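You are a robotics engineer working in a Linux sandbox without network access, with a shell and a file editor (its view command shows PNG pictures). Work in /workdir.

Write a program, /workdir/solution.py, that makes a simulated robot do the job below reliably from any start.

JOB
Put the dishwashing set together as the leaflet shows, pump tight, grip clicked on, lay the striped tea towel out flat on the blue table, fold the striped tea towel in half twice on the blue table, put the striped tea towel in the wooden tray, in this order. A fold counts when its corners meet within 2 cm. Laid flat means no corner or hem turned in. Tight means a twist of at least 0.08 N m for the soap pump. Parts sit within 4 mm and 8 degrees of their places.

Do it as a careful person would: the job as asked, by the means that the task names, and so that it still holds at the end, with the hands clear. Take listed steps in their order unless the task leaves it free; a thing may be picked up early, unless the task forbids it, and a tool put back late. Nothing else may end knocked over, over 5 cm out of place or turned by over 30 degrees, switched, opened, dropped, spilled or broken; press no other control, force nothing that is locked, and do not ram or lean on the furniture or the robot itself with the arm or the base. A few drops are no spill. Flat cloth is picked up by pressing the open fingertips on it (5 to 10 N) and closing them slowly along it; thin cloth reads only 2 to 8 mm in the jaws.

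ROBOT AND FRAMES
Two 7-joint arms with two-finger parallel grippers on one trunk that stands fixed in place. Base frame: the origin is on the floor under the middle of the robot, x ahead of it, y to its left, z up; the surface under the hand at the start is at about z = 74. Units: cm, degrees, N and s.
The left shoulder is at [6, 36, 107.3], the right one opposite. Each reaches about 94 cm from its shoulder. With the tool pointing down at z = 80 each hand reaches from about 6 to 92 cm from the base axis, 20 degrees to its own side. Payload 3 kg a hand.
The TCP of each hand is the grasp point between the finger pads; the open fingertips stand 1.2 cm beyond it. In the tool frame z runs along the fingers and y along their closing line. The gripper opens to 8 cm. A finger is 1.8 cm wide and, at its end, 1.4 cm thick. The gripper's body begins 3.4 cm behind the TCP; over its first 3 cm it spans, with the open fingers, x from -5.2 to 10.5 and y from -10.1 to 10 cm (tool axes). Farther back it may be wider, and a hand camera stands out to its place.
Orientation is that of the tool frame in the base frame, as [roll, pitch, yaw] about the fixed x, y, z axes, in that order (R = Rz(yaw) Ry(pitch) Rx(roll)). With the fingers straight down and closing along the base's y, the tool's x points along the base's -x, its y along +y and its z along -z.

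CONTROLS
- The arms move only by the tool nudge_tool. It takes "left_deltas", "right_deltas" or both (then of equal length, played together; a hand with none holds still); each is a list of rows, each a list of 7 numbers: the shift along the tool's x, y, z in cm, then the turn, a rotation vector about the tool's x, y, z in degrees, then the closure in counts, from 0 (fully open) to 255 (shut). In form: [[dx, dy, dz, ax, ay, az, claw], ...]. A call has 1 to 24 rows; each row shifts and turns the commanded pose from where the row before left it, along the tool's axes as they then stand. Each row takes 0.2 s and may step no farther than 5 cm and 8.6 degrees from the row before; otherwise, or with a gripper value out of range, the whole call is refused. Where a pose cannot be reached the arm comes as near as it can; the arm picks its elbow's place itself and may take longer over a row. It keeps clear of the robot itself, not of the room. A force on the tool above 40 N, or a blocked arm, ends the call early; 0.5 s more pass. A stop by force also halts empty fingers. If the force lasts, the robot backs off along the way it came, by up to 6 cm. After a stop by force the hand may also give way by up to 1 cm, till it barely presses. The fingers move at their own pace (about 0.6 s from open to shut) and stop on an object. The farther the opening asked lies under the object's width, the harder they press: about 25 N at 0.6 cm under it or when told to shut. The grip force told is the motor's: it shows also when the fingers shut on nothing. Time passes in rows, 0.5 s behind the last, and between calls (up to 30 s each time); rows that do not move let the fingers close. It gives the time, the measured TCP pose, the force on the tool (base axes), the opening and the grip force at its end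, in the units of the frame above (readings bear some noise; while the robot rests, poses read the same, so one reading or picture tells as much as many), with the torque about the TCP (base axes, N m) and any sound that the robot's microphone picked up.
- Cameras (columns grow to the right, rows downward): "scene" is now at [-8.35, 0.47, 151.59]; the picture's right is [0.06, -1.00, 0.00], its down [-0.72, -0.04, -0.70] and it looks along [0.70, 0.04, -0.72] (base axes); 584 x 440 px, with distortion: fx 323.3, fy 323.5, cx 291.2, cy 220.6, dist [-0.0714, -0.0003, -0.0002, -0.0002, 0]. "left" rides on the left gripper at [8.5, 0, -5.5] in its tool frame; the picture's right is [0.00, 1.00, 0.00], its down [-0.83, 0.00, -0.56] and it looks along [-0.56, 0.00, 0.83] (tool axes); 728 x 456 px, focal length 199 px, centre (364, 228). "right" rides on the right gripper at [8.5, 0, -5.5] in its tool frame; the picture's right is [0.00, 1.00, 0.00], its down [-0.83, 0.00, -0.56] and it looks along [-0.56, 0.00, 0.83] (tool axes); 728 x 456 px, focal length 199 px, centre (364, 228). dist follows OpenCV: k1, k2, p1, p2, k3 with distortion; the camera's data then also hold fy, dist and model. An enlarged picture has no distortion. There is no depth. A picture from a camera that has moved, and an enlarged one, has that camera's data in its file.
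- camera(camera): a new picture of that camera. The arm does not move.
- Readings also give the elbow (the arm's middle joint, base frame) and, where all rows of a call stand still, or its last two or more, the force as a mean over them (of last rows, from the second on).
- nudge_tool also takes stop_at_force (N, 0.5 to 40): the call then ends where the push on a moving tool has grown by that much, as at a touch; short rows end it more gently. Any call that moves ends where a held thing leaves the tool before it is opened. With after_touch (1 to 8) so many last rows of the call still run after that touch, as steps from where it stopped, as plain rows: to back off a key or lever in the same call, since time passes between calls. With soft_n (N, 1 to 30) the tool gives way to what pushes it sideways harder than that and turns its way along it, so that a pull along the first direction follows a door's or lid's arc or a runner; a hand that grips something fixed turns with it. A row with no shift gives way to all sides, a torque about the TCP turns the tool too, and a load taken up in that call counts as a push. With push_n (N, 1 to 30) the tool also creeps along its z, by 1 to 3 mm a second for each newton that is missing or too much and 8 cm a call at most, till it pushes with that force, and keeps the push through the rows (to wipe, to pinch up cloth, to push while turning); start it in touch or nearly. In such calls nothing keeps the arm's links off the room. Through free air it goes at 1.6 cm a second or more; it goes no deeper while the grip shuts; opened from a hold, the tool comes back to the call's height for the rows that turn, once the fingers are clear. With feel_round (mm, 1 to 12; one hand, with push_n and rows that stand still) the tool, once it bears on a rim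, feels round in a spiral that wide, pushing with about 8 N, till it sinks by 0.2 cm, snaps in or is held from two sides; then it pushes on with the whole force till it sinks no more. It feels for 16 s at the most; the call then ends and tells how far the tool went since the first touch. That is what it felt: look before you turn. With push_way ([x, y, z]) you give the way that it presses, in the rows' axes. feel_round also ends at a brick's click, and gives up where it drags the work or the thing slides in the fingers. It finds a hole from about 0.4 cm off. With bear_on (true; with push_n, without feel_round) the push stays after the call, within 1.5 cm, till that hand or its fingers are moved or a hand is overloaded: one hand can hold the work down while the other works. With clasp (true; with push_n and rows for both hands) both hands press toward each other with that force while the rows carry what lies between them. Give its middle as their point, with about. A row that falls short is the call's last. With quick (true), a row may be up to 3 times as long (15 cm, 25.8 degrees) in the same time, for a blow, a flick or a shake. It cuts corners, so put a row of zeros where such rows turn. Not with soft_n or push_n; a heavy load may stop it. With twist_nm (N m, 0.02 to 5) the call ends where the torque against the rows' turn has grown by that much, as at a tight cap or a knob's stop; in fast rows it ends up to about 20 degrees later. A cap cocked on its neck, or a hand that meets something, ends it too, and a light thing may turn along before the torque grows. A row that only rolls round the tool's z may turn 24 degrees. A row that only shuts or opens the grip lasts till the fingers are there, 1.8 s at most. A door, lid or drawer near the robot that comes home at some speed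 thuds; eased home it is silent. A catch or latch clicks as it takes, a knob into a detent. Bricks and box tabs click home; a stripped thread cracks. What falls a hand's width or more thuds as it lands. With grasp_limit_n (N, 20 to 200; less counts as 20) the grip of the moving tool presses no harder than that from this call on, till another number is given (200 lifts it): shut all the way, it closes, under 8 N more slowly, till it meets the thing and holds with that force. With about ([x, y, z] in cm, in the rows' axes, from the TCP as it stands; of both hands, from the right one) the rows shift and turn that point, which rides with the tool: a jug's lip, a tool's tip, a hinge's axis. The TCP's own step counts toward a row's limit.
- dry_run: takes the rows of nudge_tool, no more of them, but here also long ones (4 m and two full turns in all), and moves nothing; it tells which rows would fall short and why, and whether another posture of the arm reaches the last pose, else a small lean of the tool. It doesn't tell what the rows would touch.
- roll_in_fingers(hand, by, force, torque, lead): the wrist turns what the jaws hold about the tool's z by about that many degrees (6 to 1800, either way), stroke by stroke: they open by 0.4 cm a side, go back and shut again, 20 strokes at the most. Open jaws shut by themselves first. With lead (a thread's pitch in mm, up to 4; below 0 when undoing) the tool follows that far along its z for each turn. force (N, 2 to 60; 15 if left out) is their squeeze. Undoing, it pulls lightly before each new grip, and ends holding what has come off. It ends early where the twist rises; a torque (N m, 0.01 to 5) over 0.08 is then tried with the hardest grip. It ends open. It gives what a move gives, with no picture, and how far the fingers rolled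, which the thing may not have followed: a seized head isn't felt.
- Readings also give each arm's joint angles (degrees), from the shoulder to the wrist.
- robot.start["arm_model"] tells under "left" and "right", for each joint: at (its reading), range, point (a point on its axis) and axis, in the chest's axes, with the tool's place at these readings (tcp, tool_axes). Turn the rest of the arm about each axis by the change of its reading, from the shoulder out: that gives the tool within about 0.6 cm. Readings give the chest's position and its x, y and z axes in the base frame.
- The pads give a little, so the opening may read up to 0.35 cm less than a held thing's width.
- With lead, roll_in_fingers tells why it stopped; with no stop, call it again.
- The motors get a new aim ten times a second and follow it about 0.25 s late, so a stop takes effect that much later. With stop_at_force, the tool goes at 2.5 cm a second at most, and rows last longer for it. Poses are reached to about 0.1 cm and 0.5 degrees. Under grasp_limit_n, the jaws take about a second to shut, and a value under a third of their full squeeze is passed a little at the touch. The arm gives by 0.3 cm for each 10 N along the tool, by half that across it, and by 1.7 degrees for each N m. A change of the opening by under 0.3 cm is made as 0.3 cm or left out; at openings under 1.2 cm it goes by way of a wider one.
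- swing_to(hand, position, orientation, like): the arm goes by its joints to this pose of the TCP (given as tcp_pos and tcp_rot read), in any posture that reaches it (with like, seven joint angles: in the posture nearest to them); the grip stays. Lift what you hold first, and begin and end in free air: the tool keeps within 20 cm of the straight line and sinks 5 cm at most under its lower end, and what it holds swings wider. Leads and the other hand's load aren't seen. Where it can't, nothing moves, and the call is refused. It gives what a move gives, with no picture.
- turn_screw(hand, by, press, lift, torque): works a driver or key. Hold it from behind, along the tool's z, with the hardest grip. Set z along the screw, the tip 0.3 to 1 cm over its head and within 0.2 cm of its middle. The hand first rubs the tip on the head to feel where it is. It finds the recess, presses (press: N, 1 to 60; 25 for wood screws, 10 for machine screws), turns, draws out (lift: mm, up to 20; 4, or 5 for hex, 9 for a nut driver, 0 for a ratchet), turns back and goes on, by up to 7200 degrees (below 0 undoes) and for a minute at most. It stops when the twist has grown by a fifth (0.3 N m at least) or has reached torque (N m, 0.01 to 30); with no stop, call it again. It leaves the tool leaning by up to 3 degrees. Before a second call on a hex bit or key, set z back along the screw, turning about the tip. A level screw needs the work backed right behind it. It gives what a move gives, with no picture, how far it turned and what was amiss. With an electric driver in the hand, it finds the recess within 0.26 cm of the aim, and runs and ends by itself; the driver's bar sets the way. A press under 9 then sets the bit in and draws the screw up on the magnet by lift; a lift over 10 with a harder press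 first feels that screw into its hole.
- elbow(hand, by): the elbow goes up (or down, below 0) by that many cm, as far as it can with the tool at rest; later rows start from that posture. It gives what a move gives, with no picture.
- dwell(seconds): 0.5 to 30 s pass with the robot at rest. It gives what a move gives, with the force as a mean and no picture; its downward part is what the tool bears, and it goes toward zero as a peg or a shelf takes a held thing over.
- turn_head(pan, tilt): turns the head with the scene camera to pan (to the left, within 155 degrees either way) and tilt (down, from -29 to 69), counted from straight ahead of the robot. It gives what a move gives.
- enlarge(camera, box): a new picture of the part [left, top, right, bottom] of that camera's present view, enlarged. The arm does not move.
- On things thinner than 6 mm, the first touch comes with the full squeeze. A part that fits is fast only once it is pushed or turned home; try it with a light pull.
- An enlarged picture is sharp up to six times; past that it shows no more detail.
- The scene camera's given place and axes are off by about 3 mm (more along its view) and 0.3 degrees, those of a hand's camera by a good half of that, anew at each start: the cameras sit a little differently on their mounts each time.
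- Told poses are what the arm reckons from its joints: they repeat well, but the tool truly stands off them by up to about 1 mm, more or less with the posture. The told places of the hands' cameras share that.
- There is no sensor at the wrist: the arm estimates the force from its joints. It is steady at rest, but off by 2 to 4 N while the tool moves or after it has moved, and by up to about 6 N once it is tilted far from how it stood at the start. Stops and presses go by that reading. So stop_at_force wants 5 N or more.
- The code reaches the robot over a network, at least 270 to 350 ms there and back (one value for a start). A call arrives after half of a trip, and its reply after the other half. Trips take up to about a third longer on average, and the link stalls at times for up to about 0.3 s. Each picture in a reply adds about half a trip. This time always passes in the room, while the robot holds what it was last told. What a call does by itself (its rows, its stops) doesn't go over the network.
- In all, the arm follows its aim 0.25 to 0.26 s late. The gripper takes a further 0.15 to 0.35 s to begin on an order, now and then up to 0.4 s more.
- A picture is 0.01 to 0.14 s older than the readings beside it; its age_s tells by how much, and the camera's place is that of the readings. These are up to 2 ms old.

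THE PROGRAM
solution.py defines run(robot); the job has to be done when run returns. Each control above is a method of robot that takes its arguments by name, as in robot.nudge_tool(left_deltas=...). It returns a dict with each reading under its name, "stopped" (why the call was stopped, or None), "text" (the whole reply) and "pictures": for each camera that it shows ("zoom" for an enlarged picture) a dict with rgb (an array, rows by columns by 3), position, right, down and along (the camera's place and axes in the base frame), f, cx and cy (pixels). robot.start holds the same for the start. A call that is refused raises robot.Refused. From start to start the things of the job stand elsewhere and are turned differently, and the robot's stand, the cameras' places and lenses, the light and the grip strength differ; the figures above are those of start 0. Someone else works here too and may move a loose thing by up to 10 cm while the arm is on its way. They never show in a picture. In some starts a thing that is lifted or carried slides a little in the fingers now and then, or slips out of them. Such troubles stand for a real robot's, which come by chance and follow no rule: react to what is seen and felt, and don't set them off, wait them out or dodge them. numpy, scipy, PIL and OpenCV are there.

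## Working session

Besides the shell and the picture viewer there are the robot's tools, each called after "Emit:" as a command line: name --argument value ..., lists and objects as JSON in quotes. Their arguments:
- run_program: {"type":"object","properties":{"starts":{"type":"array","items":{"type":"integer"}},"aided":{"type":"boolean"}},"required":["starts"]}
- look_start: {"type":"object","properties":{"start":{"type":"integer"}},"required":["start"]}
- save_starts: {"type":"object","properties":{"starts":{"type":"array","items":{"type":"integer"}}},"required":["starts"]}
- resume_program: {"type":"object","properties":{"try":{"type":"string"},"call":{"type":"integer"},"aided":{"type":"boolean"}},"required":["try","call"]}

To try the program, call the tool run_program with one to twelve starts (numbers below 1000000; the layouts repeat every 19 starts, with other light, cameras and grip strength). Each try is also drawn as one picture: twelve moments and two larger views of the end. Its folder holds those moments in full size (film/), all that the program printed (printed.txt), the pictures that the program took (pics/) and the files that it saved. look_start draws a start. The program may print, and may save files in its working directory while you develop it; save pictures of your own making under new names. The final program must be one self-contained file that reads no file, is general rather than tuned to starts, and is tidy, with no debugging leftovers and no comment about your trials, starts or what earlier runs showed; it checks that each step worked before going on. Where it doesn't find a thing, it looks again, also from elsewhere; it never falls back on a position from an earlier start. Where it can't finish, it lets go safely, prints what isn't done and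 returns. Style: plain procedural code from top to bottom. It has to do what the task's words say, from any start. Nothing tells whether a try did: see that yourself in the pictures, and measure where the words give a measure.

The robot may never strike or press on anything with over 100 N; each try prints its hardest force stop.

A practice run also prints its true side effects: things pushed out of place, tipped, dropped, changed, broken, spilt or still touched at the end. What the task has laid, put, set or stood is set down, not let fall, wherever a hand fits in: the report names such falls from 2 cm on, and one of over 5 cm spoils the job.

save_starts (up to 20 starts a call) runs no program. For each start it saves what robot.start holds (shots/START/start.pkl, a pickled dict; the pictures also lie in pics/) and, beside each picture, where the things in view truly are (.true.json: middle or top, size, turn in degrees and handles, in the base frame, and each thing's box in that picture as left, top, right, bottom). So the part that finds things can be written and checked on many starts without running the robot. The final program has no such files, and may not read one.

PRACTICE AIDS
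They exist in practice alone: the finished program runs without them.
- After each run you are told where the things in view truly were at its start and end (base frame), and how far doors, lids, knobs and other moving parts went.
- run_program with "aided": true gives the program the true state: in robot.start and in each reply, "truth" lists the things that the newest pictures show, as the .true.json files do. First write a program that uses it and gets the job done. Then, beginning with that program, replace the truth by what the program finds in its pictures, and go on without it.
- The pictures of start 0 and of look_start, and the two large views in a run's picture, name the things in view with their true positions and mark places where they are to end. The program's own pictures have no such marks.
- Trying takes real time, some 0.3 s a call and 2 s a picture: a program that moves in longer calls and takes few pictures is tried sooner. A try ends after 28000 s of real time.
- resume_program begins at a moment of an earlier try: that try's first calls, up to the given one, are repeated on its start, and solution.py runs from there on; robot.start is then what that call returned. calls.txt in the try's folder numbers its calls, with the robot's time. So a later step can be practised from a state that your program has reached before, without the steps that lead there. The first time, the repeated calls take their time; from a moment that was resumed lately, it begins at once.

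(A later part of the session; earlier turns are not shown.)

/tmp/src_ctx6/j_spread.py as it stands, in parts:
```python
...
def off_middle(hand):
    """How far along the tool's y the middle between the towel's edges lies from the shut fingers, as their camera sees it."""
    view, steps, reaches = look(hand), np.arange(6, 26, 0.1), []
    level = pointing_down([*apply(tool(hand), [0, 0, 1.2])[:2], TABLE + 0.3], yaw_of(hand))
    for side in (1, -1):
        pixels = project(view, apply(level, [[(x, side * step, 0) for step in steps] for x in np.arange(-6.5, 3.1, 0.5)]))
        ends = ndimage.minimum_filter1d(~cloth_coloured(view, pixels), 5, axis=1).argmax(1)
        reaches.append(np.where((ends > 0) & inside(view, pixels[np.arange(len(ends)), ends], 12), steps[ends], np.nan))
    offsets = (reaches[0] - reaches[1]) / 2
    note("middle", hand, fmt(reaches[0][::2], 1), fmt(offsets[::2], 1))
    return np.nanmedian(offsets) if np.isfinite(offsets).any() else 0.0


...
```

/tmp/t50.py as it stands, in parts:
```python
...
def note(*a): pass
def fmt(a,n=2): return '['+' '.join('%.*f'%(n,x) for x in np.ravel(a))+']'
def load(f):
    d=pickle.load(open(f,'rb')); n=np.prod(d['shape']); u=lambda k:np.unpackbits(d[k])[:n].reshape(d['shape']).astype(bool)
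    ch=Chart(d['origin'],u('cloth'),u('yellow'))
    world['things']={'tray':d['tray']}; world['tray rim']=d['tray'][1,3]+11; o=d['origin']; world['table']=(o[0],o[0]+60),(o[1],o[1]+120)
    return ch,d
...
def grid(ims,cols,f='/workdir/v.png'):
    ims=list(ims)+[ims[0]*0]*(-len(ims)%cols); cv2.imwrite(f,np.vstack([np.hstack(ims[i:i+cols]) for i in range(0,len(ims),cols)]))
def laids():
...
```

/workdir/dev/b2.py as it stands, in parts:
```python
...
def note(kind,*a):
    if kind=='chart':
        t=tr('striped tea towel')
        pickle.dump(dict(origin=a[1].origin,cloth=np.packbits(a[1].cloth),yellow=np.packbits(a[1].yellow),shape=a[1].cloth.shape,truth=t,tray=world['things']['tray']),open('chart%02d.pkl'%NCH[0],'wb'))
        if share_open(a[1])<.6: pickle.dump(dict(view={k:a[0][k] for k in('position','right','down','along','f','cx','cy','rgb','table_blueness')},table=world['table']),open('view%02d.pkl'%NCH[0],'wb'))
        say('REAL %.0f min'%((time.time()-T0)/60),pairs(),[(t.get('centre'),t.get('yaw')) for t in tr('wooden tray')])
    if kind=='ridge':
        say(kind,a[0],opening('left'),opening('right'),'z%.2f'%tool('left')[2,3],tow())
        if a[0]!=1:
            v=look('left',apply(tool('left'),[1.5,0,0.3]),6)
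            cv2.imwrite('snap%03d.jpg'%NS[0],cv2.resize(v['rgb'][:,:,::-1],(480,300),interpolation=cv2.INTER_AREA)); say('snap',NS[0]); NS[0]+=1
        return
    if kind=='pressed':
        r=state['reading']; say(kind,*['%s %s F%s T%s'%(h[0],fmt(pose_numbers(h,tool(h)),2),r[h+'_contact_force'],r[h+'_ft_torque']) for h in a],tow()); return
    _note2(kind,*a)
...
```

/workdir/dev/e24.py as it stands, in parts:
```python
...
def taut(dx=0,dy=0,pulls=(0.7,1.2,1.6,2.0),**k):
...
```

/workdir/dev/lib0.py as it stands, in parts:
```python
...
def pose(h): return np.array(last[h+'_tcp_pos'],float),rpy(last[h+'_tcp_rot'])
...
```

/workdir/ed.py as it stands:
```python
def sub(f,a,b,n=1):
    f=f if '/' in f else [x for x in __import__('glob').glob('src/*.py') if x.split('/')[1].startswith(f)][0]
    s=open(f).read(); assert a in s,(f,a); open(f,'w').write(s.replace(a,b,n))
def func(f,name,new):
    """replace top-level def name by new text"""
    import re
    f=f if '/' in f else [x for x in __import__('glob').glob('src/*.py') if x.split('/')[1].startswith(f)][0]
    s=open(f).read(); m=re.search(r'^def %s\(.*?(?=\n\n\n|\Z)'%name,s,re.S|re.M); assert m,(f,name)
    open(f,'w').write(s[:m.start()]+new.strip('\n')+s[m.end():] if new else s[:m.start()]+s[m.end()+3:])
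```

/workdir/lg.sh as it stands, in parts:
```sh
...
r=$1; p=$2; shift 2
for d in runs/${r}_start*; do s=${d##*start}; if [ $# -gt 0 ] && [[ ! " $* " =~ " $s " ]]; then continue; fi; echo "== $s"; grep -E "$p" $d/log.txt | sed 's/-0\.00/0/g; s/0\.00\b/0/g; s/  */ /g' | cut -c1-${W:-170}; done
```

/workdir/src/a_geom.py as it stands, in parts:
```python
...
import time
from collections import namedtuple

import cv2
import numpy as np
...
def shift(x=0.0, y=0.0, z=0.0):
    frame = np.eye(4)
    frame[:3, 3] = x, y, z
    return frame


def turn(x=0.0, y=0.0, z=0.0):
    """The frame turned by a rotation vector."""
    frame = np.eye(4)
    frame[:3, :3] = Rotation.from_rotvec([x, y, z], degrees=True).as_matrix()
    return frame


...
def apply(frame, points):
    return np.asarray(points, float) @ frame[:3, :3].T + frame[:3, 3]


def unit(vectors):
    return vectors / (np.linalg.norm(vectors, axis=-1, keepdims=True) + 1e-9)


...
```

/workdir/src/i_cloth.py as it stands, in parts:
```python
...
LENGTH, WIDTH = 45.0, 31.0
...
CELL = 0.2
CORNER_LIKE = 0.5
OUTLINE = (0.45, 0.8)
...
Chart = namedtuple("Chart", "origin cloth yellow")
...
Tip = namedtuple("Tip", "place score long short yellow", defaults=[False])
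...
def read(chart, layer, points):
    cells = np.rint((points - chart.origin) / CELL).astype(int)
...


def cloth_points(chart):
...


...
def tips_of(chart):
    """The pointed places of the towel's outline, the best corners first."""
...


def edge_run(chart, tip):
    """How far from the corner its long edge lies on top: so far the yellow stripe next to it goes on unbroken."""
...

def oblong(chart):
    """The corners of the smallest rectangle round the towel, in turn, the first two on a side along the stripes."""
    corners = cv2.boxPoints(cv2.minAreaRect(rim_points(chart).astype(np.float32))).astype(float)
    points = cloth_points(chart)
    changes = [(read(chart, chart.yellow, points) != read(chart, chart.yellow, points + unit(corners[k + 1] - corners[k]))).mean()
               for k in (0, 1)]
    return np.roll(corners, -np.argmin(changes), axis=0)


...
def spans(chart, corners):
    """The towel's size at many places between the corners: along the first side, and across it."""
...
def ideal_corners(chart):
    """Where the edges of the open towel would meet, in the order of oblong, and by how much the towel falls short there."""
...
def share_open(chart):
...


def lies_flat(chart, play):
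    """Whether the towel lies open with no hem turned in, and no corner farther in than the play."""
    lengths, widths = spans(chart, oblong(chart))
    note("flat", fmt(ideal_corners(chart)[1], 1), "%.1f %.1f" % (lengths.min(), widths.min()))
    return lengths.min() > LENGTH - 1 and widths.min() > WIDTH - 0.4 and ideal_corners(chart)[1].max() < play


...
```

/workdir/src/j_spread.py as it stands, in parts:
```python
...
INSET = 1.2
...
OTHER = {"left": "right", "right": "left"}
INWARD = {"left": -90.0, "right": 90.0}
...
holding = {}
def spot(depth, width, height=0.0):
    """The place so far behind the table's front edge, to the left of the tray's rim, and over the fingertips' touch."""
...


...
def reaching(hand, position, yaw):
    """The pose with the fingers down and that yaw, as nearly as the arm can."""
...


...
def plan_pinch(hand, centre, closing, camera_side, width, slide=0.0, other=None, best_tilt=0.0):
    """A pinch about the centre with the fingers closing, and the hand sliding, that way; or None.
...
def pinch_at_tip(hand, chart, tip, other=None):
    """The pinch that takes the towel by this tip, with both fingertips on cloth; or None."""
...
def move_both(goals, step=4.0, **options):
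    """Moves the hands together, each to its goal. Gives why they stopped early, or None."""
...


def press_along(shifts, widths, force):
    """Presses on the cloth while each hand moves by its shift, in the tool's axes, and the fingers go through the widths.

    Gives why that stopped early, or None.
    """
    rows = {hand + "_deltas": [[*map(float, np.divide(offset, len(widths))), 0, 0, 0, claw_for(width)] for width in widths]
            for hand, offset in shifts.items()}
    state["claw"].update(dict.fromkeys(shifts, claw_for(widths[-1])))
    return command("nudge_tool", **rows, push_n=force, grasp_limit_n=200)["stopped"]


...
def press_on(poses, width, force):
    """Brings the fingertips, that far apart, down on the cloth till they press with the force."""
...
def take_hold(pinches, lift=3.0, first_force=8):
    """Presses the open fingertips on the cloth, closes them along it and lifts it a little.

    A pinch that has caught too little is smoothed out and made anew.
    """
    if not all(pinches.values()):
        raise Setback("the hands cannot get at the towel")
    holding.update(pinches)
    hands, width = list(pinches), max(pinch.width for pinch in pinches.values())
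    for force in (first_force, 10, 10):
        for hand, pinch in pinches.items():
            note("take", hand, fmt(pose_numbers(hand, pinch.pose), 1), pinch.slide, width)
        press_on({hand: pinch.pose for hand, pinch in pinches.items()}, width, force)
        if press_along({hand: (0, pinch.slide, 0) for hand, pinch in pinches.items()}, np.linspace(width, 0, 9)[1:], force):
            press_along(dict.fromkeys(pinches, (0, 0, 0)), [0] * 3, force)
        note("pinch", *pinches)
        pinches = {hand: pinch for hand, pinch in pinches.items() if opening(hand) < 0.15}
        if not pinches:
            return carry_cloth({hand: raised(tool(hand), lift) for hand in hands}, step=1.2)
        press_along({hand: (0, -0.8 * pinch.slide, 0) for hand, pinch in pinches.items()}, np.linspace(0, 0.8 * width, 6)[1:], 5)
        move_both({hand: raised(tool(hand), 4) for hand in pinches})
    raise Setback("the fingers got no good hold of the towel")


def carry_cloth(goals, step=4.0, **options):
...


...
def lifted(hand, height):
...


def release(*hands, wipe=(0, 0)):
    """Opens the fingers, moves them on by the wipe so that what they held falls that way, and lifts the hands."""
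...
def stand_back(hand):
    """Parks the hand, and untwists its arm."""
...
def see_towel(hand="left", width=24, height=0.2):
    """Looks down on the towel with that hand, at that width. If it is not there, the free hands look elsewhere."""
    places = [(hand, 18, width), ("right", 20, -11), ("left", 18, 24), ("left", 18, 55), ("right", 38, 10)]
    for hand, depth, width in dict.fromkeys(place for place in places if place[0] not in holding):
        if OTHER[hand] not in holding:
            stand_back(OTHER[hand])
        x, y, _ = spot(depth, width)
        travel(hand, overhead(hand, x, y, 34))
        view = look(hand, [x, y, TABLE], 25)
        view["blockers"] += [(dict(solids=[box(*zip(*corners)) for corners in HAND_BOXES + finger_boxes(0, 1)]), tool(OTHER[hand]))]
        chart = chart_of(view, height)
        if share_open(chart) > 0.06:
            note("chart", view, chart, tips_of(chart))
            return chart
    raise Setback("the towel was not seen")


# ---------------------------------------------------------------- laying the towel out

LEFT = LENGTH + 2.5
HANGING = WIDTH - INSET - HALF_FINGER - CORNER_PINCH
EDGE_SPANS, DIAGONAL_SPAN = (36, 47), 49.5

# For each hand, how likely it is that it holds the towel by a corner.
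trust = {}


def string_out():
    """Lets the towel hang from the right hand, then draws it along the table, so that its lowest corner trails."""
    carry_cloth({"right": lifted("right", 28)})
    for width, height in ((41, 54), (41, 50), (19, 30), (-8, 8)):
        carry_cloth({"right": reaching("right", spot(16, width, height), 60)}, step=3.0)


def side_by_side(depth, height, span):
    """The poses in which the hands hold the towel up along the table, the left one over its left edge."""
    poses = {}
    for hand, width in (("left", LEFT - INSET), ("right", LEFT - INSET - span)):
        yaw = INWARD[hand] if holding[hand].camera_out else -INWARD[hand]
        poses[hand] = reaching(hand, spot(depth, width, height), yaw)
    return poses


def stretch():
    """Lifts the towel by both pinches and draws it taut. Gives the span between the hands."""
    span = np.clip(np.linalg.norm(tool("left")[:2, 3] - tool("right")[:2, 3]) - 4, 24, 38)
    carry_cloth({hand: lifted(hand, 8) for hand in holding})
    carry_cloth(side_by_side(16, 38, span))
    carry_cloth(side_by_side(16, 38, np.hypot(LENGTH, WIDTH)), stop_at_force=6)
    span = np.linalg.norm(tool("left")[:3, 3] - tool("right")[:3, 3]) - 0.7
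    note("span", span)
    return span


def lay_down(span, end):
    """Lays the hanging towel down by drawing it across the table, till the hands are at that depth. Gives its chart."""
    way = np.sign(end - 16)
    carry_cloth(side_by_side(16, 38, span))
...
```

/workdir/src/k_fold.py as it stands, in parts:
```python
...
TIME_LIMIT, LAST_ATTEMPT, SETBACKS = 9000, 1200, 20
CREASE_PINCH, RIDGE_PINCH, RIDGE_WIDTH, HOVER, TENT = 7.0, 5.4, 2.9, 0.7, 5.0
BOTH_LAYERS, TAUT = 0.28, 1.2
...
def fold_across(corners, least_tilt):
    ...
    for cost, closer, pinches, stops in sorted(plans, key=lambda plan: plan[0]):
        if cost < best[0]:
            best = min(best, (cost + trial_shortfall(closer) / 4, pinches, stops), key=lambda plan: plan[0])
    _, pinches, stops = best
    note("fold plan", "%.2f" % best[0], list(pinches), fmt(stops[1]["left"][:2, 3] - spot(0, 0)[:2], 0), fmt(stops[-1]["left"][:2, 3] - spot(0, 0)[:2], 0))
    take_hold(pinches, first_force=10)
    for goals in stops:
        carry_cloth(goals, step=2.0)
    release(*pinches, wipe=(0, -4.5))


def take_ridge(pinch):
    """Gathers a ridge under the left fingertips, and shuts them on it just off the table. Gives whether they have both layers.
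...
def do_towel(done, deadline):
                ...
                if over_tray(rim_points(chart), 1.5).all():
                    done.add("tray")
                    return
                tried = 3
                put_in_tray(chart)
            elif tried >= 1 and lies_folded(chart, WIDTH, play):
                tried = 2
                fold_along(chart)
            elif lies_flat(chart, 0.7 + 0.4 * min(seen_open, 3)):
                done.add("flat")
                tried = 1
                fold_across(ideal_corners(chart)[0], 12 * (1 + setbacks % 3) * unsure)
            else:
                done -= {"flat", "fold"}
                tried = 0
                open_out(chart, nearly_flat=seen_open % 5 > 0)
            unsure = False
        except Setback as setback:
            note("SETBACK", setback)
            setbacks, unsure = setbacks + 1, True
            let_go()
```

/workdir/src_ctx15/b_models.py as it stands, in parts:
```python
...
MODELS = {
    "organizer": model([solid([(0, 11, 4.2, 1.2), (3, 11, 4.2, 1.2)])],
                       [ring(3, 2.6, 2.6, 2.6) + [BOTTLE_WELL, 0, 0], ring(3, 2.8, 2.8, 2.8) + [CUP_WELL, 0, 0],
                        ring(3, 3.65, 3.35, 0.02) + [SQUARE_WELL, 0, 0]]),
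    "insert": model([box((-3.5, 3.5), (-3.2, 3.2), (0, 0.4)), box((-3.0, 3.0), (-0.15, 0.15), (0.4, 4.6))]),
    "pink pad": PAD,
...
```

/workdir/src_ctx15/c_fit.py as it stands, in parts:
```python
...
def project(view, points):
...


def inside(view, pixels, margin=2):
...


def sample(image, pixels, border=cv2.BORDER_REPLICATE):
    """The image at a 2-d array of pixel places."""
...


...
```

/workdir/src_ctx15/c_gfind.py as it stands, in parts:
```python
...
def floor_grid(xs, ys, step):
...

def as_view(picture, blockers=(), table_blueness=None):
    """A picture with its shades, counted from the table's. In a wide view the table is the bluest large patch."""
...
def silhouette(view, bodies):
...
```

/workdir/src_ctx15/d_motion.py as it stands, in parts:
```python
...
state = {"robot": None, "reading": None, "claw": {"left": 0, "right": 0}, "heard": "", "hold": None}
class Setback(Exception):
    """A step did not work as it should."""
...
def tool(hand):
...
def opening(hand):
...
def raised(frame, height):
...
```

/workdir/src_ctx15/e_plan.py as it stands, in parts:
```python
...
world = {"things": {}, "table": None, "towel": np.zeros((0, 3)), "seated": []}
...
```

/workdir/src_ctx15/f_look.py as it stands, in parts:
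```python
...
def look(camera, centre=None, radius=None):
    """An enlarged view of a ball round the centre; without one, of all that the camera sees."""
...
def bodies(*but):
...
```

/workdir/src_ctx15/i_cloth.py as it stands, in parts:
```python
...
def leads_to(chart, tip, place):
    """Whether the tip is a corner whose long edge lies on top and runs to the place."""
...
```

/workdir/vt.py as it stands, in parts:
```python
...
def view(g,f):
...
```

```bash
cd /workdir && cat > /tmp/t54.py <<'E'
exec(open('/tmp/t50.py').read())
def feats(ch,span):
    P=ch.origin+CELL*np.argwhere(ch.yellow)-spot(0,LEFT-INSET)[:2]; depth,along=P[:,0],-P[:,1]
    reach=[depth[(along>a)&(along<b)].max(initial=0) for a,b in((6,16),(16,span-16),(span-16,span-6))]
    gx,gy=(x[ch.yellow] for x in np.gradient(ndimage.gaussian_filter(ch.yellow.astype(float),2)))
    m=(np.abs(along-span/2)<7)&(depth>4)
    return reach,-2*(gx*gy)[m].sum()/((gx**2+gy**2)[m].sum()+1e-9)
R=[r for r in laids() if r['end']==4]
print('D'); 
for r in R:
    if r['span']>47: ch,d=load(r['f']); a,b=feats(ch,r['span']); print('%d@%d S%.0f'%(r['s'],r['t'],r['span']),fmt(a,0),'%+.2f'%b,end=' | ')
print('\nL')
for r in R:
    if r['span']<=47 and (r['cov'] or 0)>.7: ch,d=load(r['f']); a,b=feats(ch,r['span']); print('%d@%d S%.0f'%(r['s'],r['t'],r['span']),fmt(a,1),'%+.2f'%b,'A',r['area'] if r['spread'] else '-',end=' | ')
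E
python /tmp/t54.py; echo; grep -h "SETBACK the towel slipped" runs/068_start*/log.txt | cut -c44-150 | sed 's/row [0-9]*/row/' | sort | uniq -c; for s in 0 1 3 13; do echo == $s; grep -E "TENT|middle|ridge|pinch 0.[3-9][0-9]* \[.*open (4|5)|released.*\(4.5|folded|layers 24|at fold_along" runs/068_start$s/log.txt | sed 's/-0\.00/0/g; s/  */ /g; s/open [^D]*//' | cut -c1-200; done | grep -v "ridge 1"
```

```text
D
0@416 S50 [24 23 16] +0.36 | 1@922 S52 [22 21 20] +0.62 | 1@1256 S49 [19 17 14] +0.51 | 3@348 S50 [18 18 21] -0.57 | 3@547 S50 [11 18 20] -0.68 | 3@691 S53 [20 20 14] +0.68 | 3@795 S51 [20 18 14] +0.70 | 3@1205 S53 [10 13 9] +0.45 | 3@1295 S52 [10 9 8] +0.10 | 5@485 S53 [11 18 19] -0.83 | 5@987 S48 [17 22 25] -0.51 | 5@1042 S54 [13 18 16] -0.66 | 8@1023 S51 [15 15 16] +0.46 | 8@1113 S52 [20 19 13] +0.55 | 10@226 S48 [24 23 18] +0.47 | 10@372 S50 [21 21 22] -0.59 | 10@462 S53 [16 20 21] -0.50 | 10@574 S51 [8 8 7] +0.31 | 10@708 S52 [17 14 17] +0.32 | 10@842 S53 [19 21 22] -0.59 | 10@1122 S52 [17 16 17] -0.25 | 12@262 S52 [15 18 18] -0.45 | 12@1132 S53 [11 18 21] -0.57 | 13@238 S50 [21 18 17] +0.61 | 13@384 S49 [18 21 22] +0.33 | 13@1231 S52 [9 19 21] -0.53 | 14@680 S48 [21 19 16] +0.18 | 14@867 S49 [12 11 14] +0.52 | 16@559 S52 [24 20 17] +0.67 | 16@699 S52 [18 18 17] +0.50 | 16@1222 S52 [21 22 22] +0.49 | 
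L
0@460 S45 [23.2 22.8 21.4] +0.19 A 1.04 | 0@534 S44 [24.2 23.8 23.4] +0.07 A 0.99 | 0@608 S44 [27.8 28.0 28.4] -0.02 A 1.06 | 1@866 S43 [16.4 20.2 23.2] -0.43 A - | 1@1296 S44 [27.0 26.4 25.4] +0.18 A 1.05 | 3@387 S44 [23.4 25.4 26.0] -0.22 A 0.81 | 3@494 S45 [18.4 22.2 24.6] -0.40 A - | 3@837 S43 [28.2 27.8 27.8] +0.04 A 1.04 | 3@908 S40 [25.8 25.6 25.6] +0.03 A 1.05 | 4@309 S44 [25.0 26.0 26.4] -0.13 A 0.45 | 4@652 S42 [27.0 27.8 28.0] -0.11 A 0.1 | 5@273 S44 [24.6 23.0 21.2] +0.26 A 0.47 | 5@528 S43 [25.8 26.0 26.4] -0.05 A 0.97 | 5@619 S44 [26.2 26.2 26.2] -0.01 A 0.98 | 8@918 S37 [22.2 22.2 22.2] +0.05 A 0.41 | 9@265 S42 [22.8 21.6 20.0] +0.22 A None | 10@266 S45 [22.4 21.8 19.8] +0.14 A 0.59 | 10@666 S43 [26.8 24.0 20.8] +0.56 A - | 12@612 S44 [25.4 22.8 20.2] +0.34 A - | 12@694 S44 [26.0 26.2 26.0] -0.00 A 1.03 | 12@766 S44 [27.4 27.4 27.4] +0.00 A 1.0 | 12@856 S44 [27.4 27.4 27.2] -0.00 A 0.99 | 12@927 S44 [27.2 27.4 27.2] +0.01 A 1.01 | 12@1023 S44 [27.0 27.2 27.2] -0.00 A 1.01 | 12@1173 S44 [28.4 28.6 28.4] +0.01 A 1.01 | 13@428 S40 [28.0 27.8 28.2] +0.01 A 1.04 | 13@845 S41 [26.4 26.4 26.2] -0.02 A 1.01 | 13@916 S42 [27.0 26.4 26.4] +0.01 A 1.01 | 13@986 S42 [27.2 26.6 26.4] +0.03 A 1.02 | 13@1055 S42 [26.8 26.4 26.2] +0.02 A 1.02 | 13@1124 S42 [26.8 26.4 26.4] +0.01 A 1.02 | 13@1271 S43 [24.6 27.2 27.4] +0.04 A 1.04 | 14@292 S44 [27.8 28.2 29.0] -0.09 A 1.04 | 14@927 S44 [28.2 28.0 27.0] +0.05 A 1.04 | 16@454 S41 [25.0 24.8 27.4] -0.47 A 0.6 | 16@751 S43 [25.0 25.0 26.2] +0.10 A 1.0 | 16@821 S44 [26.8 26.8 26.6] +0.14 A 0.94 | 16@893 S44 [26.8 26.8 26.8] +0.16 A 0.94 | 16@966 S44 [26.6 26.8 26.8] +0.17 A 0.94 | 16@1169 S42 [19.6 21.8 24.6] -0.46 A - | 
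      1 d fast: None
      5 d fast: stopped in row (left hand): the held thing left the tool; the commanded pose is now the measured 
      2 d fast: stopped in row (right hand): the force on the tool changed by as much as was asked; the commanded
      3 d fast: stopped in row (right hand): the held thing left the tool; the commanded pose is now the measured
== 0
 720.7 folded [23.2 31.9] [23.0 23.2 22.6 23.0 22.8 22.6 23.0 22.8 22.6 23.0 22.6 22.8] [31.8 31.9 31.8 31.8 31.6 31.8 31.8 31.8 31.8 31.8 31.8 31.8]
 720.7 TENT 7.4
 729.6 middle [58.52 7.52] -0.18
 729.6 middle [58.06 -10.29] -0.17
 755.0 ridge 0 5.37 0.48 z75.50 [72.4 6.9 74.3] [43.7 7.0 74.2] [43.6 6.6 74.1] [71.9 6.4 74.1] D 28.80
 761.2 ridge 2 0.44 0.48 z76.15 [70.1 8.1 74.3] [46.0 8.2 74.2] [44.7 7.1 74.1] [70.8 6.9 74.3] D 26.10
 777.7 layers 24.2 1 0.44 0.48 [53.0 26.6 74.1] [52.0 26.0 74.4] [49.9 25.4 74.2] [50.8 25.3 74.1] D 3.33
 784.6 released ('left', 'right') {'wipe': (4.5, 0)} [52.7 26.6 74.1] [51.7 26.1 74.4] [49.7 25.3 74.2] [50.6 25.3 74.1] D 3.27
 802.7 folded [22.9 17.7] [23.0 22.6 22.7 22.6 22.4 22.8 22.8 22.8 22.6 22.8 22.8 22.2] [17.8 17.4 17.4 17.2 17.0 16.8 16.8 16.6 16.6 16.4 16.2 16.4]
 802.7 folded [22.9 17.7] [23.0 22.6 22.7 22.6 22.4 22.8 22.8 22.8 22.6 22.8 22.8 22.2] [17.8 17.4 17.4 17.2 17.0 16.8 16.8 16.6 16.6 16.4 16.2 16.4]
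== 1
1399.0 folded [23.4 32.0] [22.8 22.6 22.8 22.4 22.8 22.8 22.6 22.8 23.0 22.8 23.0 23.2] [32.0 31.8 31.8 31.8 31.8 31.8 31.8 31.8 31.8 31.8 31.8 32.1]
1399.0 TENT 6.2
1408.9 middle [58.10 -2.41] -0.14
1408.9 middle [58.32 -20.37] -0.10
1440.5 ridge 0 5.44 0.78 z75.52 [72.8 -2.7 74.1] [42.9 -2.2 74.3] [42.7 -1.9 74.5] [72.3 -2.9 75.8] D 30.11
1446.9 ridge 2 0.59 0.78 z76.08 [69.6 -1.4 74.1] [46.0 -1.0 74.2] [45.8 -0.6 74.4] [68.8 -1.7 75.7] D 23.82
1463.6 layers 24.2 1 0.55 0.74 [47.4 17.2 74.3] [47.6 17.2 74.4] [47.1 17.7 74.6] [47.6 17.0 74.1] D 0.99
1470.6 released ('left', 'right') {'wipe': (4.5, 0)} [47.0 17.2 74.3] [47.2 17.2 74.8] [47.5 17.9 74.7] [47.3 17.0 74.1] D 1.10
1489.4 folded [23.6 16.4] [22.7 22.7 22.9 22.7 22.7 23.0 22.9 23.1 23.3 23.3 23.1 23.5] [15.9 15.8 16.1 16.1 16.0 16.1 16.3 16.2 16.3 16.3 16.4 16.5]
== 3
1015.0 folded [23.6 32.2] [23.2 23.4 23.4 23.2 23.2 23.4 23.2 23.2 23.2 23.2 23.2 23.0] [32.0 32.0 32.0 31.8 31.8 31.6 31.6 31.6 31.8 31.6 31.6 32.2]
1015.0 TENT 5.0
1022.0 middle [63.12 -1.96] -0.14
1022.0 middle [63.12 -20.16] -0.04
1052.1 ridge 0 5.44 0.76 z75.54 [47.3 -1.5 74.3] [78.4 -2.2 74.1] [78.7 -2.6 74.1] [47.6 -1.5 74.1] D 31.42
1057.8 ridge 2 0.25 0.76 z75.96 [48.7 -0.9 74.2] [76.5 -1.2 74.1] [78.2 -2.5 74.1] [48.1 -1.3 74.1] D 30.12
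1063.3 at fold_along [62.8 -20.2 81.5] 0.76 [47.6 -2.1 74.3] [77.3 -2.3 74.1] [78.8 -3.5 74.1] [47.9 -2.0 74.1] D 31.23
1069.9 ridge 0 5.36 0.76 z75.56 [47.6 -2.1 74.3] [77.6 -2.6 74.1] [78.8 -3.5 74.1] [47.9 -2.0 74.1] D 31.23
1074.4 ridge 2 0.25 0.76 z76.01 [48.7 -1.5 74.2] [76.7 -2.1 74.1] [78.4 -3.3 74.1] [48.2 -2.0 74.1] D 30.23
1085.8 at fold_along [62.8 -20.1 83.1] 0.76 [47.9 -2.9 74.3] [78.1 -3.9 74.1] [78.7 -4.4 74.1] [48.0 -2.9 74.1] D 30.84
1092.4 ridge 0 5.42 0.76 z75.55 [48.0 -2.9 74.3] [78.1 -3.9 74.1] [78.7 -4.5 74.1] [48.1 -2.9 74.1] D 30.74
1098.5 ridge 2 0.25 0.76 z75.96 [48.7 -2.7 74.2] [76.6 -3.1 74.1] [78.1 -4.3 74.1] [48.1 -3.1 74.1] D 30.02
1104.0 at fold_along [62.8 -20.1 84.6] 0.76 [47.9 -4.6 74.2] [77.3 -4.5 74.1] [78.4 -5.4 74.1] [48.0 -4.4 74.1] D 30.51
1131.5 folded [25.5 30.0] [7.8 16.8 23.6 23.6 23.4 23.6 22.8 23.2 23.2 23.4 17.2 8.8] [16.3 28.8 29.4 28.4 27.0 25.8 24.6 23.4 22.4 21.2 20.0 16.0]
1131.5 folded [25.5 30.0] [7.8 16.8 23.6 23.6 23.4 23.6 22.8 23.2 23.2 23.4 17.2 8.8] [16.3 28.8 29.4 28.4 27.0 25.8 24.6 23.4 22.4 21.2 20.0 16.0]
== 13
 555.9 folded [23.2 32.6] [23.0 22.8 23.2 22.8 23.0 23.2 23.0 23.0 23.0 22.8 23.0 23.2] [32.2 32.0 31.8 31.8 31.8 31.8 31.8 31.8 31.8 31.8 31.8 31.8]
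 555.9 TENT 5.0
 561.8 middle [62.70 12.98] -0.13
 561.8 middle [62.70 -4.82] -0.13
 590.2 ridge 0 5.37 0.48 z75.53 [77.8 12.0 74.1] [47.2 13.3 74.1] [47.3 13.8 74.2] [77.9 12.8 74.3] D 30.70
 596.7 ridge 2 0.27 0.48 z75.93 [76.8 12.7 74.1] [48.2 13.8 74.1] [48.3 14.2 74.2] [76.2 13.7 74.1] D 28.62
 602.7 at fold_along [62.4 -4.8 81.5] 0.48 [77.5 11.7 74.1] [46.8 12.1 74.1] [46.9 12.5 74.2] [77.5 12.5 74.1] D 30.70
 609.1 ridge 0 5.43 0.48 z75.52 [77.5 11.7 74.1] [46.8 12.0 74.1] [46.9 12.5 74.2] [77.5 12.4 74.1] D 30.70
 615.2 ridge 2 0.3 0.48 z76.08 [75.3 12.6 74.1] [47.9 12.2 74.1] [48.3 12.8 74.2] [74.2 13.3 74.1] D 27.40
 631.4 layers 24.2 1 0.3 0.57 [55.5 25.2 74.1] [55.3 25.5 74.3] [55.2 26.0 74.5] [57.1 25.9 74.1] D 1.94
 638.5 released ('left', 'right') {'wipe': (4.5, 0)} [57.4 25.8 74.2] [57.2 26.0 74.5] [57.8 26.5 74.7] [59.0 26.4 74.1] D 1.89
 657.9 folded [23.6 16.7] [23.1 22.9 23.3 23.7 23.5 23.5 23.3 23.1 23.1 23.1 23.0 23.0] [16.2 16.5 16.6 16.7 16.6 16.7 16.6 16.5 16.7 16.4 16.3 16.2]
 706.4 folded [23.0 16.4] [22.2 22.4 22.6 22.6 22.6 22.6 22.6 22.4 22.2 22.4 22.4 22.8] [16.6 16.6 16.6 16.4 16.4 16.4 16.2 16.0 16.0 15.8 15.8 15.2]
1402.1 folded [23.3 32.4] [23.0 23.0 22.8 23.2 23.0 23.0 23.0 23.0 23.0 23.2 23.0 23.0] [32.0 32.0 32.0 32.2 32.2 32.2 32.0 32.2 32.2 32.2 32.2 32.2]
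1402.1 TENT 6.2
1410.2 middle [63.13 12.94] -0.38
1410.2 middle [63.01 -4.92] -0.20
1440.4 ridge 0 5.37 0.39 z75.49 [78.4 11.5 74.1] [47.5 12.9 74.1] [47.5 13.0 74.3] [78.1 12.1 74.1] D 30.94
1446.6 ridge 2 0.45 0.39 z76.16 [76.4 12.8 74.1] [48.5 13.4 74.3] [49.9 14.3 74.2] [76.0 13.3 74.1] D 27.91
1462.3 layers 24.2 1 0.57 0.48 [54.9 25.5 74.2] [54.4 25.5 74.5] [55.5 26.3 74.5] [55.9 25.8 74.1] D 1.58
1470.5 released ('left', 'right') {'wipe': (4.5, 0)} [55.3 25.7 74.2] [54.8 25.6 74.6] [56.0 26.2 74.6] [56.7 25.9 74.1] D 1.99
1489.2 folded [23.0 17.2] [22.6 22.4 22.6 22.6 22.6 22.8 23.0 23.0 22.8 23.0 23.2 23.0] [17.2 17.0 17.0 16.8 16.6 16.4 16.4 16.4 16.4 16.4 16.2 16.2]
1540.3 folded [22.9 16.6] [21.3 21.3 21.7 21.8 22.0 22.1 22.1 22.3 22.4 22.6 22.8 23.1] [16.6 16.4 16.4 16.5 16.3 16.2 15.8 15.9 15.9 15.6 15.2 15.2]
```

```bash
cd /workdir && cp -r src src_068 && python - <<'E'
from ed import *
# --- seeing
func('i','cloth_coloured','')
func('i','chart_of','''
def centimetres_from(cells):
    return CELL * ndimage.distance_transform_edt(~cells)


def chart_of(view, height=0.2):
    """Where glare burns the table out as white as the towel, only what lies between yellow stripes is taken for cloth."""
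    (front, back), (right, left) = world["table"]
    pixels = project(view, floor_grid((front, back), (right, left), CELL) + [0, 0, height])
    light, red, blue = np.moveaxis(sample(view["shades"], pixels), -1, 0)
    clipped = sample(view["rgb"], pixels) > 247
    hidden, tray = (sample(silhouette(view, things).astype(np.float32), pixels) > 0.5
                    for things in (bodies("tray") + view["blockers"], [(MODELS["tray"], world["things"]["tray"])]))
    burnt = clipped.all(-1)
    cloth = (red - blue > 0.19) & ((np.abs(red - 0.12 + 0.2 * blue) < 0.1) | clipped[..., 0]) | burnt
    cloth &= inside(view, pixels) & ~hidden
    yellow = ndimage.binary_opening(cloth & (blue < -0.72))
    off_yellow = centimetres_from(yellow)
    glare = burnt & (centimetres_from(burnt & (off_yellow > 3.3)) < 3.5) & (centimetres_from(off_yellow > 2) < 2)
    cloth &= (off_yellow < 4.5) & ~glare & (~tray | (light > -0.4) | (blue < -0.6))
    labels, count = ndimage.label(ndimage.binary_opening(ndimage.binary_closing(cloth, iterations=2), iterations=2))
    largest = labels == 1 + np.bincount(labels[yellow], minlength=count + 2)[1:].argmax()
    cloth = ndimage.binary_fill_holes(ndimage.binary_closing(cloth) & ndimage.binary_dilation(largest, iterations=4))
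    return Chart(np.array([front, right]), cloth, yellow & cloth)
''')
func('i','lies_flat','''
def lies_flat(chart):
    """Whether the towel lies open with no hem or corner turned in."""
    lengths, widths = spans(chart, oblong(chart))
    note("flat", fmt(ideal_corners(chart)[1], 1), "%.1f %.1f" % (lengths.min(), widths.min()))
    return lengths.min() > LENGTH - 1 and widths.min() > WIDTH - 0.4 and ideal_corners(chart)[1].max() < 1.15
''')
sub('i','def oblong(chart):','''def leads_to(tip, other):
    """Whether the tip is a corner whose long edge heads for the other tip, as far away as the towel is long."""
    offset = other.place - tip.place
    return tip.score > CORNER_LIKE and LENGTH - 5 < np.linalg.norm(offset) < LENGTH + 2 and unit(offset) @ tip.long > 0.93


def oblong(chart):''')
sub('i','CORNER_LIKE = 0.5','CORNER_LIKE, SURE_CORNER = 0.5, 0.84')
# --- pinching
sub('j','''    """Presses on the cloth while each hand moves by its shift''','''    """Presses on the cloth while each hand moves by its shift''')
sub('j','''    A pinch that has caught too little is smoothed out and made anew.''','''    A pinch that has caught too little is smoothed out and made anew, with the hand rolled toward the finger that bore less.''')
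sub('j','''        if press_along({hand: (0, pinch.slide, 0)''','''        rolls = {hand: np.clip(7 * tool(hand)[:3, 0] @ state["reading"][hand + "_ft_torque"], -2.2, 2.2) for hand in pinches}
        if press_along({hand: (0, pinch.slide, 0)''')
sub('j','''        pinches = {hand: pinch for hand, pinch in pinches.items() if opening(hand) < 0.15}''','''        pinches = {hand: pinch._replace(pose=pinch.pose @ turn(x=rolls[hand])) for hand, pinch in pinches.items()
                   if opening(hand) < 0.15}''')
s=open('src/j_spread.py').read()
s=s[:s.index('# ---------------------------------------------------------------- laying the towel out')]+'''# ---------------------------------------------------------------- laying the towel out

LEFT = LENGTH + 2.5
HANGING, DIAGONAL_SPAN = 25.5, 47.3

# The tips that the fingers have failed to pinch since their last hold.
missed = []


def take_best(hand, chart, merit):
    """Pinches the best of the towel's tips that the hand can get at, and gives it. Tips of no merit are left alone."""
    def rank(tip):
        return merit(tip) / (1 + sum(np.linalg.norm(tip.place - place) < 3 for place in missed))

    other = tool(OTHER[hand]) if OTHER[hand] in holding else None
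    for tip in sorted(filter(rank, tips_of(chart)), key=rank, reverse=True):
        pinch = pinch_at_tip(hand, chart, tip, other)
        if pinch:
            note("tip", fmt(tip.place, 1), "%.2f" % tip.score)
            if other is None:
                stand_back(OTHER[hand])
            missed.append(tip.place)
            take_hold({hand: pinch})
            missed.clear()
            return tip
    raise Setback(f"the {hand} hand cannot get at the towel")


def take_far_tip(hand, chart, wanted=None):
    """Takes the towel by a tip far from the other hand: the one at the wanted place, or else one that looks like a corner."""
    def merit(tip):
        distance = np.linalg.norm(tip.place - tool(OTHER[hand])[:2, 3])
        chosen = wanted is not None and np.linalg.norm(tip.place - wanted) < 6
        return (distance > 15) * (distance + 22 * tip.score ** 2 + 50 * chosen)

    take_best(hand, chart, merit)


def string_out():
    """Lets the towel hang from the right hand, then draws it along the table, so that its lowest corner trails. Gives its chart."""
    carry_cloth({"right": lifted("right", 28)})
    for width, height in ((41, 54), (41, 50), (19, 30), (-8, 8)):
        carry_cloth({"right": reaching("right", spot(16, width, height), 60)}, step=3.0)
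    return see_towel()


def side_by_side(depth, height, span):
    """The poses in which the hands hold the towel up along the table, the left one over its left edge."""
    poses = {}
    for hand, width in (("left", LEFT - INSET), ("right", LEFT - INSET - span)):
        yaw = INWARD[hand] if holding[hand].camera_out else -INWARD[hand]
        poses[hand] = reaching(hand, spot(depth, width, height), yaw)
    return poses


def stretch():
    """Lifts the towel by both pinches and draws it taut. Gives the span between the hands."""
    narrowest = 28 - 6 * sum(pinch.camera_out for pinch in holding.values())
    span = np.clip(np.linalg.norm(tool("left")[:2, 3] - tool("right")[:2, 3]) - 4, narrowest, 38)
    carry_cloth({hand: lifted(hand, 8) for hand in holding})
    carry_cloth(side_by_side(16, 38, span))
    carry_cloth(side_by_side(16, 38, np.hypot(LENGTH, WIDTH)), stop_at_force=6)
    span = np.linalg.norm(tool("left")[:3, 3] - tool("right")[:3, 3]) - 0.7
    note("span", span)
    return span


def free_depth():
    """How far behind the table's front edge the leaflet stands."""
    points = apply(world["things"]["leaflet"], MODELS["leaflet"]["points"])
    return points[points[:, 1] < spot(0, LEFT + 2)[1], 0].min(initial=world["table"][0][1]) - spot(0, 0)[0]


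def lay_down(span):
    """Lays the hanging towel down by drawing it toward the robot. Its hem first skims the table, so that it is swept behind.

    Gives its yellow cells (depth, and distance from the left hand) and the stripes' slant between the hands, from -1 to 1.
    That is above 0 if they come nearer toward the right.
    """
    start = min(free_depth() - 2, 36)
    for depth, height, step in ((16, 38, 4.0), (start, HANGING + 4, 4.0), (start, HANGING + 1, 2.5), (24, HANGING - 2, 2.0),
                                (5, 5, 2.5), (4, 3.3, 1.5)):
        carry_cloth(side_by_side(depth, height, span), step)
    chart = chart_of(look("scene", spot(17, LEFT - span / 2), 28))
    note("laid", chart)
    cells = (chart.origin + CELL * np.argwhere(chart.yellow) - spot(0, LEFT - INSET)[:2]) * [1, -1]
    middle = (cells[:, 0] > 4) & (np.abs(cells[:, 1] - span / 2) < 7)
    dx, dy = (rise[chart.yellow][middle] for rise in np.gradient(ndimage.gaussian_filter(chart.yellow.astype(float), 2)))
    return cells, -2 * dx @ dy / (dx @ dx + dy @ dy + 1e-9)


def deepest(cells, first, last):
    """The cell farthest from the robot, of those between two distances from the left hand."""
    cells = np.r_[[[0, first]], cells[(cells[:, 1] > first) & (cells[:, 1] < last)]]
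    return cells[cells[:, 0].argmax()]


def slide_towel(depth, draw):
    """Presses the fingertips on the open towel at that depth, and draws it so far away from the robot."""
    farthest = {hand: plan_pinch(hand, spot(depth + max(draw, 0), LEFT - width)[:2], np.array([0, 1]), np.array([-1, 0]), 6)
                for hand, width in (("left", 7), ("right", LENGTH - 7))}
    if not all(farthest.values()):
        raise Setback("the hands have no room to slide the towel")
    press_on({hand: shift(x=-max(draw, 0)) @ pinch.pose for hand, pinch in farthest.items()}, 6, 6)
    press_along({hand: draw * pinch.pose[0, :3] for hand, pinch in farthest.items()}, [6] * int(abs(draw) / 0.8 + 1), 6)
    move_both({hand: raised(tool(hand), 8) for hand in farthest}, step=2.0)


def spread(span):
    """Lets go of the towel, which lies open behind the hands.

    The held hem would end up tucked under. So it is let go past the table's front edge, where it falls open,
    and the towel is then drawn back under the fingertips.
    """
    carry_cloth(side_by_side(-0.5, 3.3, span), step=1.5)
    release("left", "right")
    slide_towel(18, max(min(48 - spot(0, 0)[0], free_depth() - 26), 11.5))


def long_edges(chart, nearly_flat):
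    """Pairs of tips by which a long edge can be taken. Those of a nearly flat towel lie beside any corner turned in."""
    if not nearly_flat:
        return [pair for pair in combinations(tips_of(chart), 2)
                if leads_to(*pair) and leads_to(*pair[::-1]) and max(edge_run(chart, tip) for tip in pair) > 28]
    corners, missing = ideal_corners(chart)
    ways = [unit(corners[[k ^ 1, 3 - k]] - corners[k]) for k in range(4)]
    tips = [Tip(corner + 2.2 * gap * (gap > 1.1) * long, 1.0, long, short) for corner, gap, (long, short) in zip(corners, missing, ways)]
    return [tips[k:k + 2] for k in (0, 2) if missing[k:k + 2].sum() < 3.3]


def take_long_edge(chart, nearly_flat):
    """Takes the towel by both ends of a long edge that lies on top, the far one first. Gives whether it could."""
    edges = [pair for pair in long_edges(chart, nearly_flat) if abs(pair[0].long[1]) > 0.8]
    excess = cloth_points(chart)[:, 0].max() - spot(free_depth() - 5.8, 0)[0]
    draw = -min(excess, 5) if nearly_flat and edges and excess > 0 else 0
    if draw:
        slide_towel(14, draw)
    for pair in sorted(edges, key=lambda pair: -pair[0].place[0] - pair[1].place[0]):
        pinches = {hand: pinch_at_tip(hand, chart, tip._replace(place=tip.place + [draw, 0]))
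                   for hand, tip in zip(("right", "left"), sorted(pair, key=lambda tip: tip.place[1]))}
        if all(pinches.values()):
            take_hold(pinches)
            return True
    return False


def take_diagonal(chart, folded):
    """Takes the towel by a tip with the right hand, and with the left by the tip that then hangs lowest. Gives whether it did.

    A folded towel is taken by its open corner. If the first tip was no corner and one comes to light, it lets go instead.
    """
    first = take_best("right", chart, lambda tip: 400 + (tip.place @ [-1, 1] if folded else 200 * tip.score + tip.place[1] / 2))
    chart = string_out()
    if first.score < SURE_CORNER and any(tip.score > SURE_CORNER and tip.place[1] > spot(0, 12)[1] for tip in tips_of(chart)):
        carry_cloth({"right": reaching("right", spot(16, 5, 4), 60)})
        release("right")
        return False
    take_far_tip("left", chart)
    return True


def open_out(chart, nearly_flat, folded):
    """Gets hold of a long edge and lays the towel out by that. Failing that, leaves it with other corners in view.

    Laid down by two opposite corners, the towel forms two triangles, whose stripes run along their long edges.
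    One hand then goes over to the upper triangle's corner; by the lower one, the towel would hang twisted.
    """
    if not (not folded and take_long_edge(chart, nearly_flat) or take_diagonal(chart, folded)):
        return
    for _ in range(4):
        span = stretch()
        cells, slant = lay_down(span)
        reach = min(deepest(cells, *part)[0] for part in ((6, 16), (16, span - 16), (span - 16, span - 6)))
        note("covers", "%.0f/%.2f" % (reach, slant))
        if span < DIAGONAL_SPAN and reach > 23.2 and abs(slant) < 0.21:
            return spread(span)
        if span < DIAGONAL_SPAN:
            break
        hand, corner = ("left", deepest(cells, 4, span / 2 - 3)) if slant > 0 else ("right", deepest(cells, span / 2 + 3, span - 4))
        if corner[0] > 11 and abs(slant) > 0.15:
            release(hand)
            take_far_tip(hand, see_towel(hand, 24 if hand == "left" else 16), spot(corner[0], LEFT - INSET - corner[1])[:2])
        else:
            release("left")
            stand_back("left")
            take_far_tip("left", string_out())
    release("left", "right")


'''
open('src/j_spread.py','w').write(s)
sub('a','from collections import namedtuple\n','from collections import namedtuple\nfrom itertools import combinations\n')
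sub('k','elif lies_flat(chart, 0.7 + 0.4 * min(seen_open, 3)):','elif lies_flat(chart):')
sub('k','''                tried = 0
                open_out(chart, nearly_flat=seen_open % 5 > 0)''','''                folded, tried = tried >= 2 and share_open(chart) < 0.33, 0
                open_out(chart, seen_open % 4 > 0, folded)''')
sub('k','    release(*pinches, wipe=(0, -4.5))\n','    release(*pinches, wipe=(0, -4.5))\n    for hand in pinches:\n        stand_back(hand)\n')
sub('k','7.0, 5.4, 2.9, 0.7, 5.0','7.0, 5.4, 2.9, 0.7, 6.2')
E
grep -n "cloth_coloured" src/*.py; cat > /tmp/t55.py <<'E'
exec(open('/tmp/t50.py').read())
ims=[]
for s,k in [(4,1),(4,3),(4,6),(4,10),(4,14),(4,20)]:
    ch0,d=load('/workdir/runs/068_start%d/chart%02d.pkl'%(s,k)); f='/workdir/runs/068_start%d/view%02d.pkl'%(s,k)
    if not os.path.exists(f): continue
    v=pickle.load(open(f,'rb'))['view']; ch=chart_of(as_view(v,[],v['table_blueness']))
    ims.append(draw(ch,d,[(t,'%d'%(100*t.score)) for t in tips_of(ch) if t.score>.4],'%d#%d %.2f %s'%(s,k,share_open(ch),lies_flat(ch)),s=5))
for s,k in [(10,3),(5,3),(8,16),(3,5),(10,2),(10,11),(10,18),(10,13),(12,10),(16,6)]:
    ch,d=load('/workdir/runs/068_start%d/chart%02d.pkl'%(s,k))
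    ims.append(draw(ch,d,[(t,'%d r%d'%(100*t.score,edge_run(ch,t))) for t in tips_of(ch) if t.score>.4],'%d#%d edges %d'%(s,k,len(long_edges(ch,False))),s=5))
grid(ims,4)
E
rm -f v.png; python /tmp/t55.py
```

```text
(no output)
```

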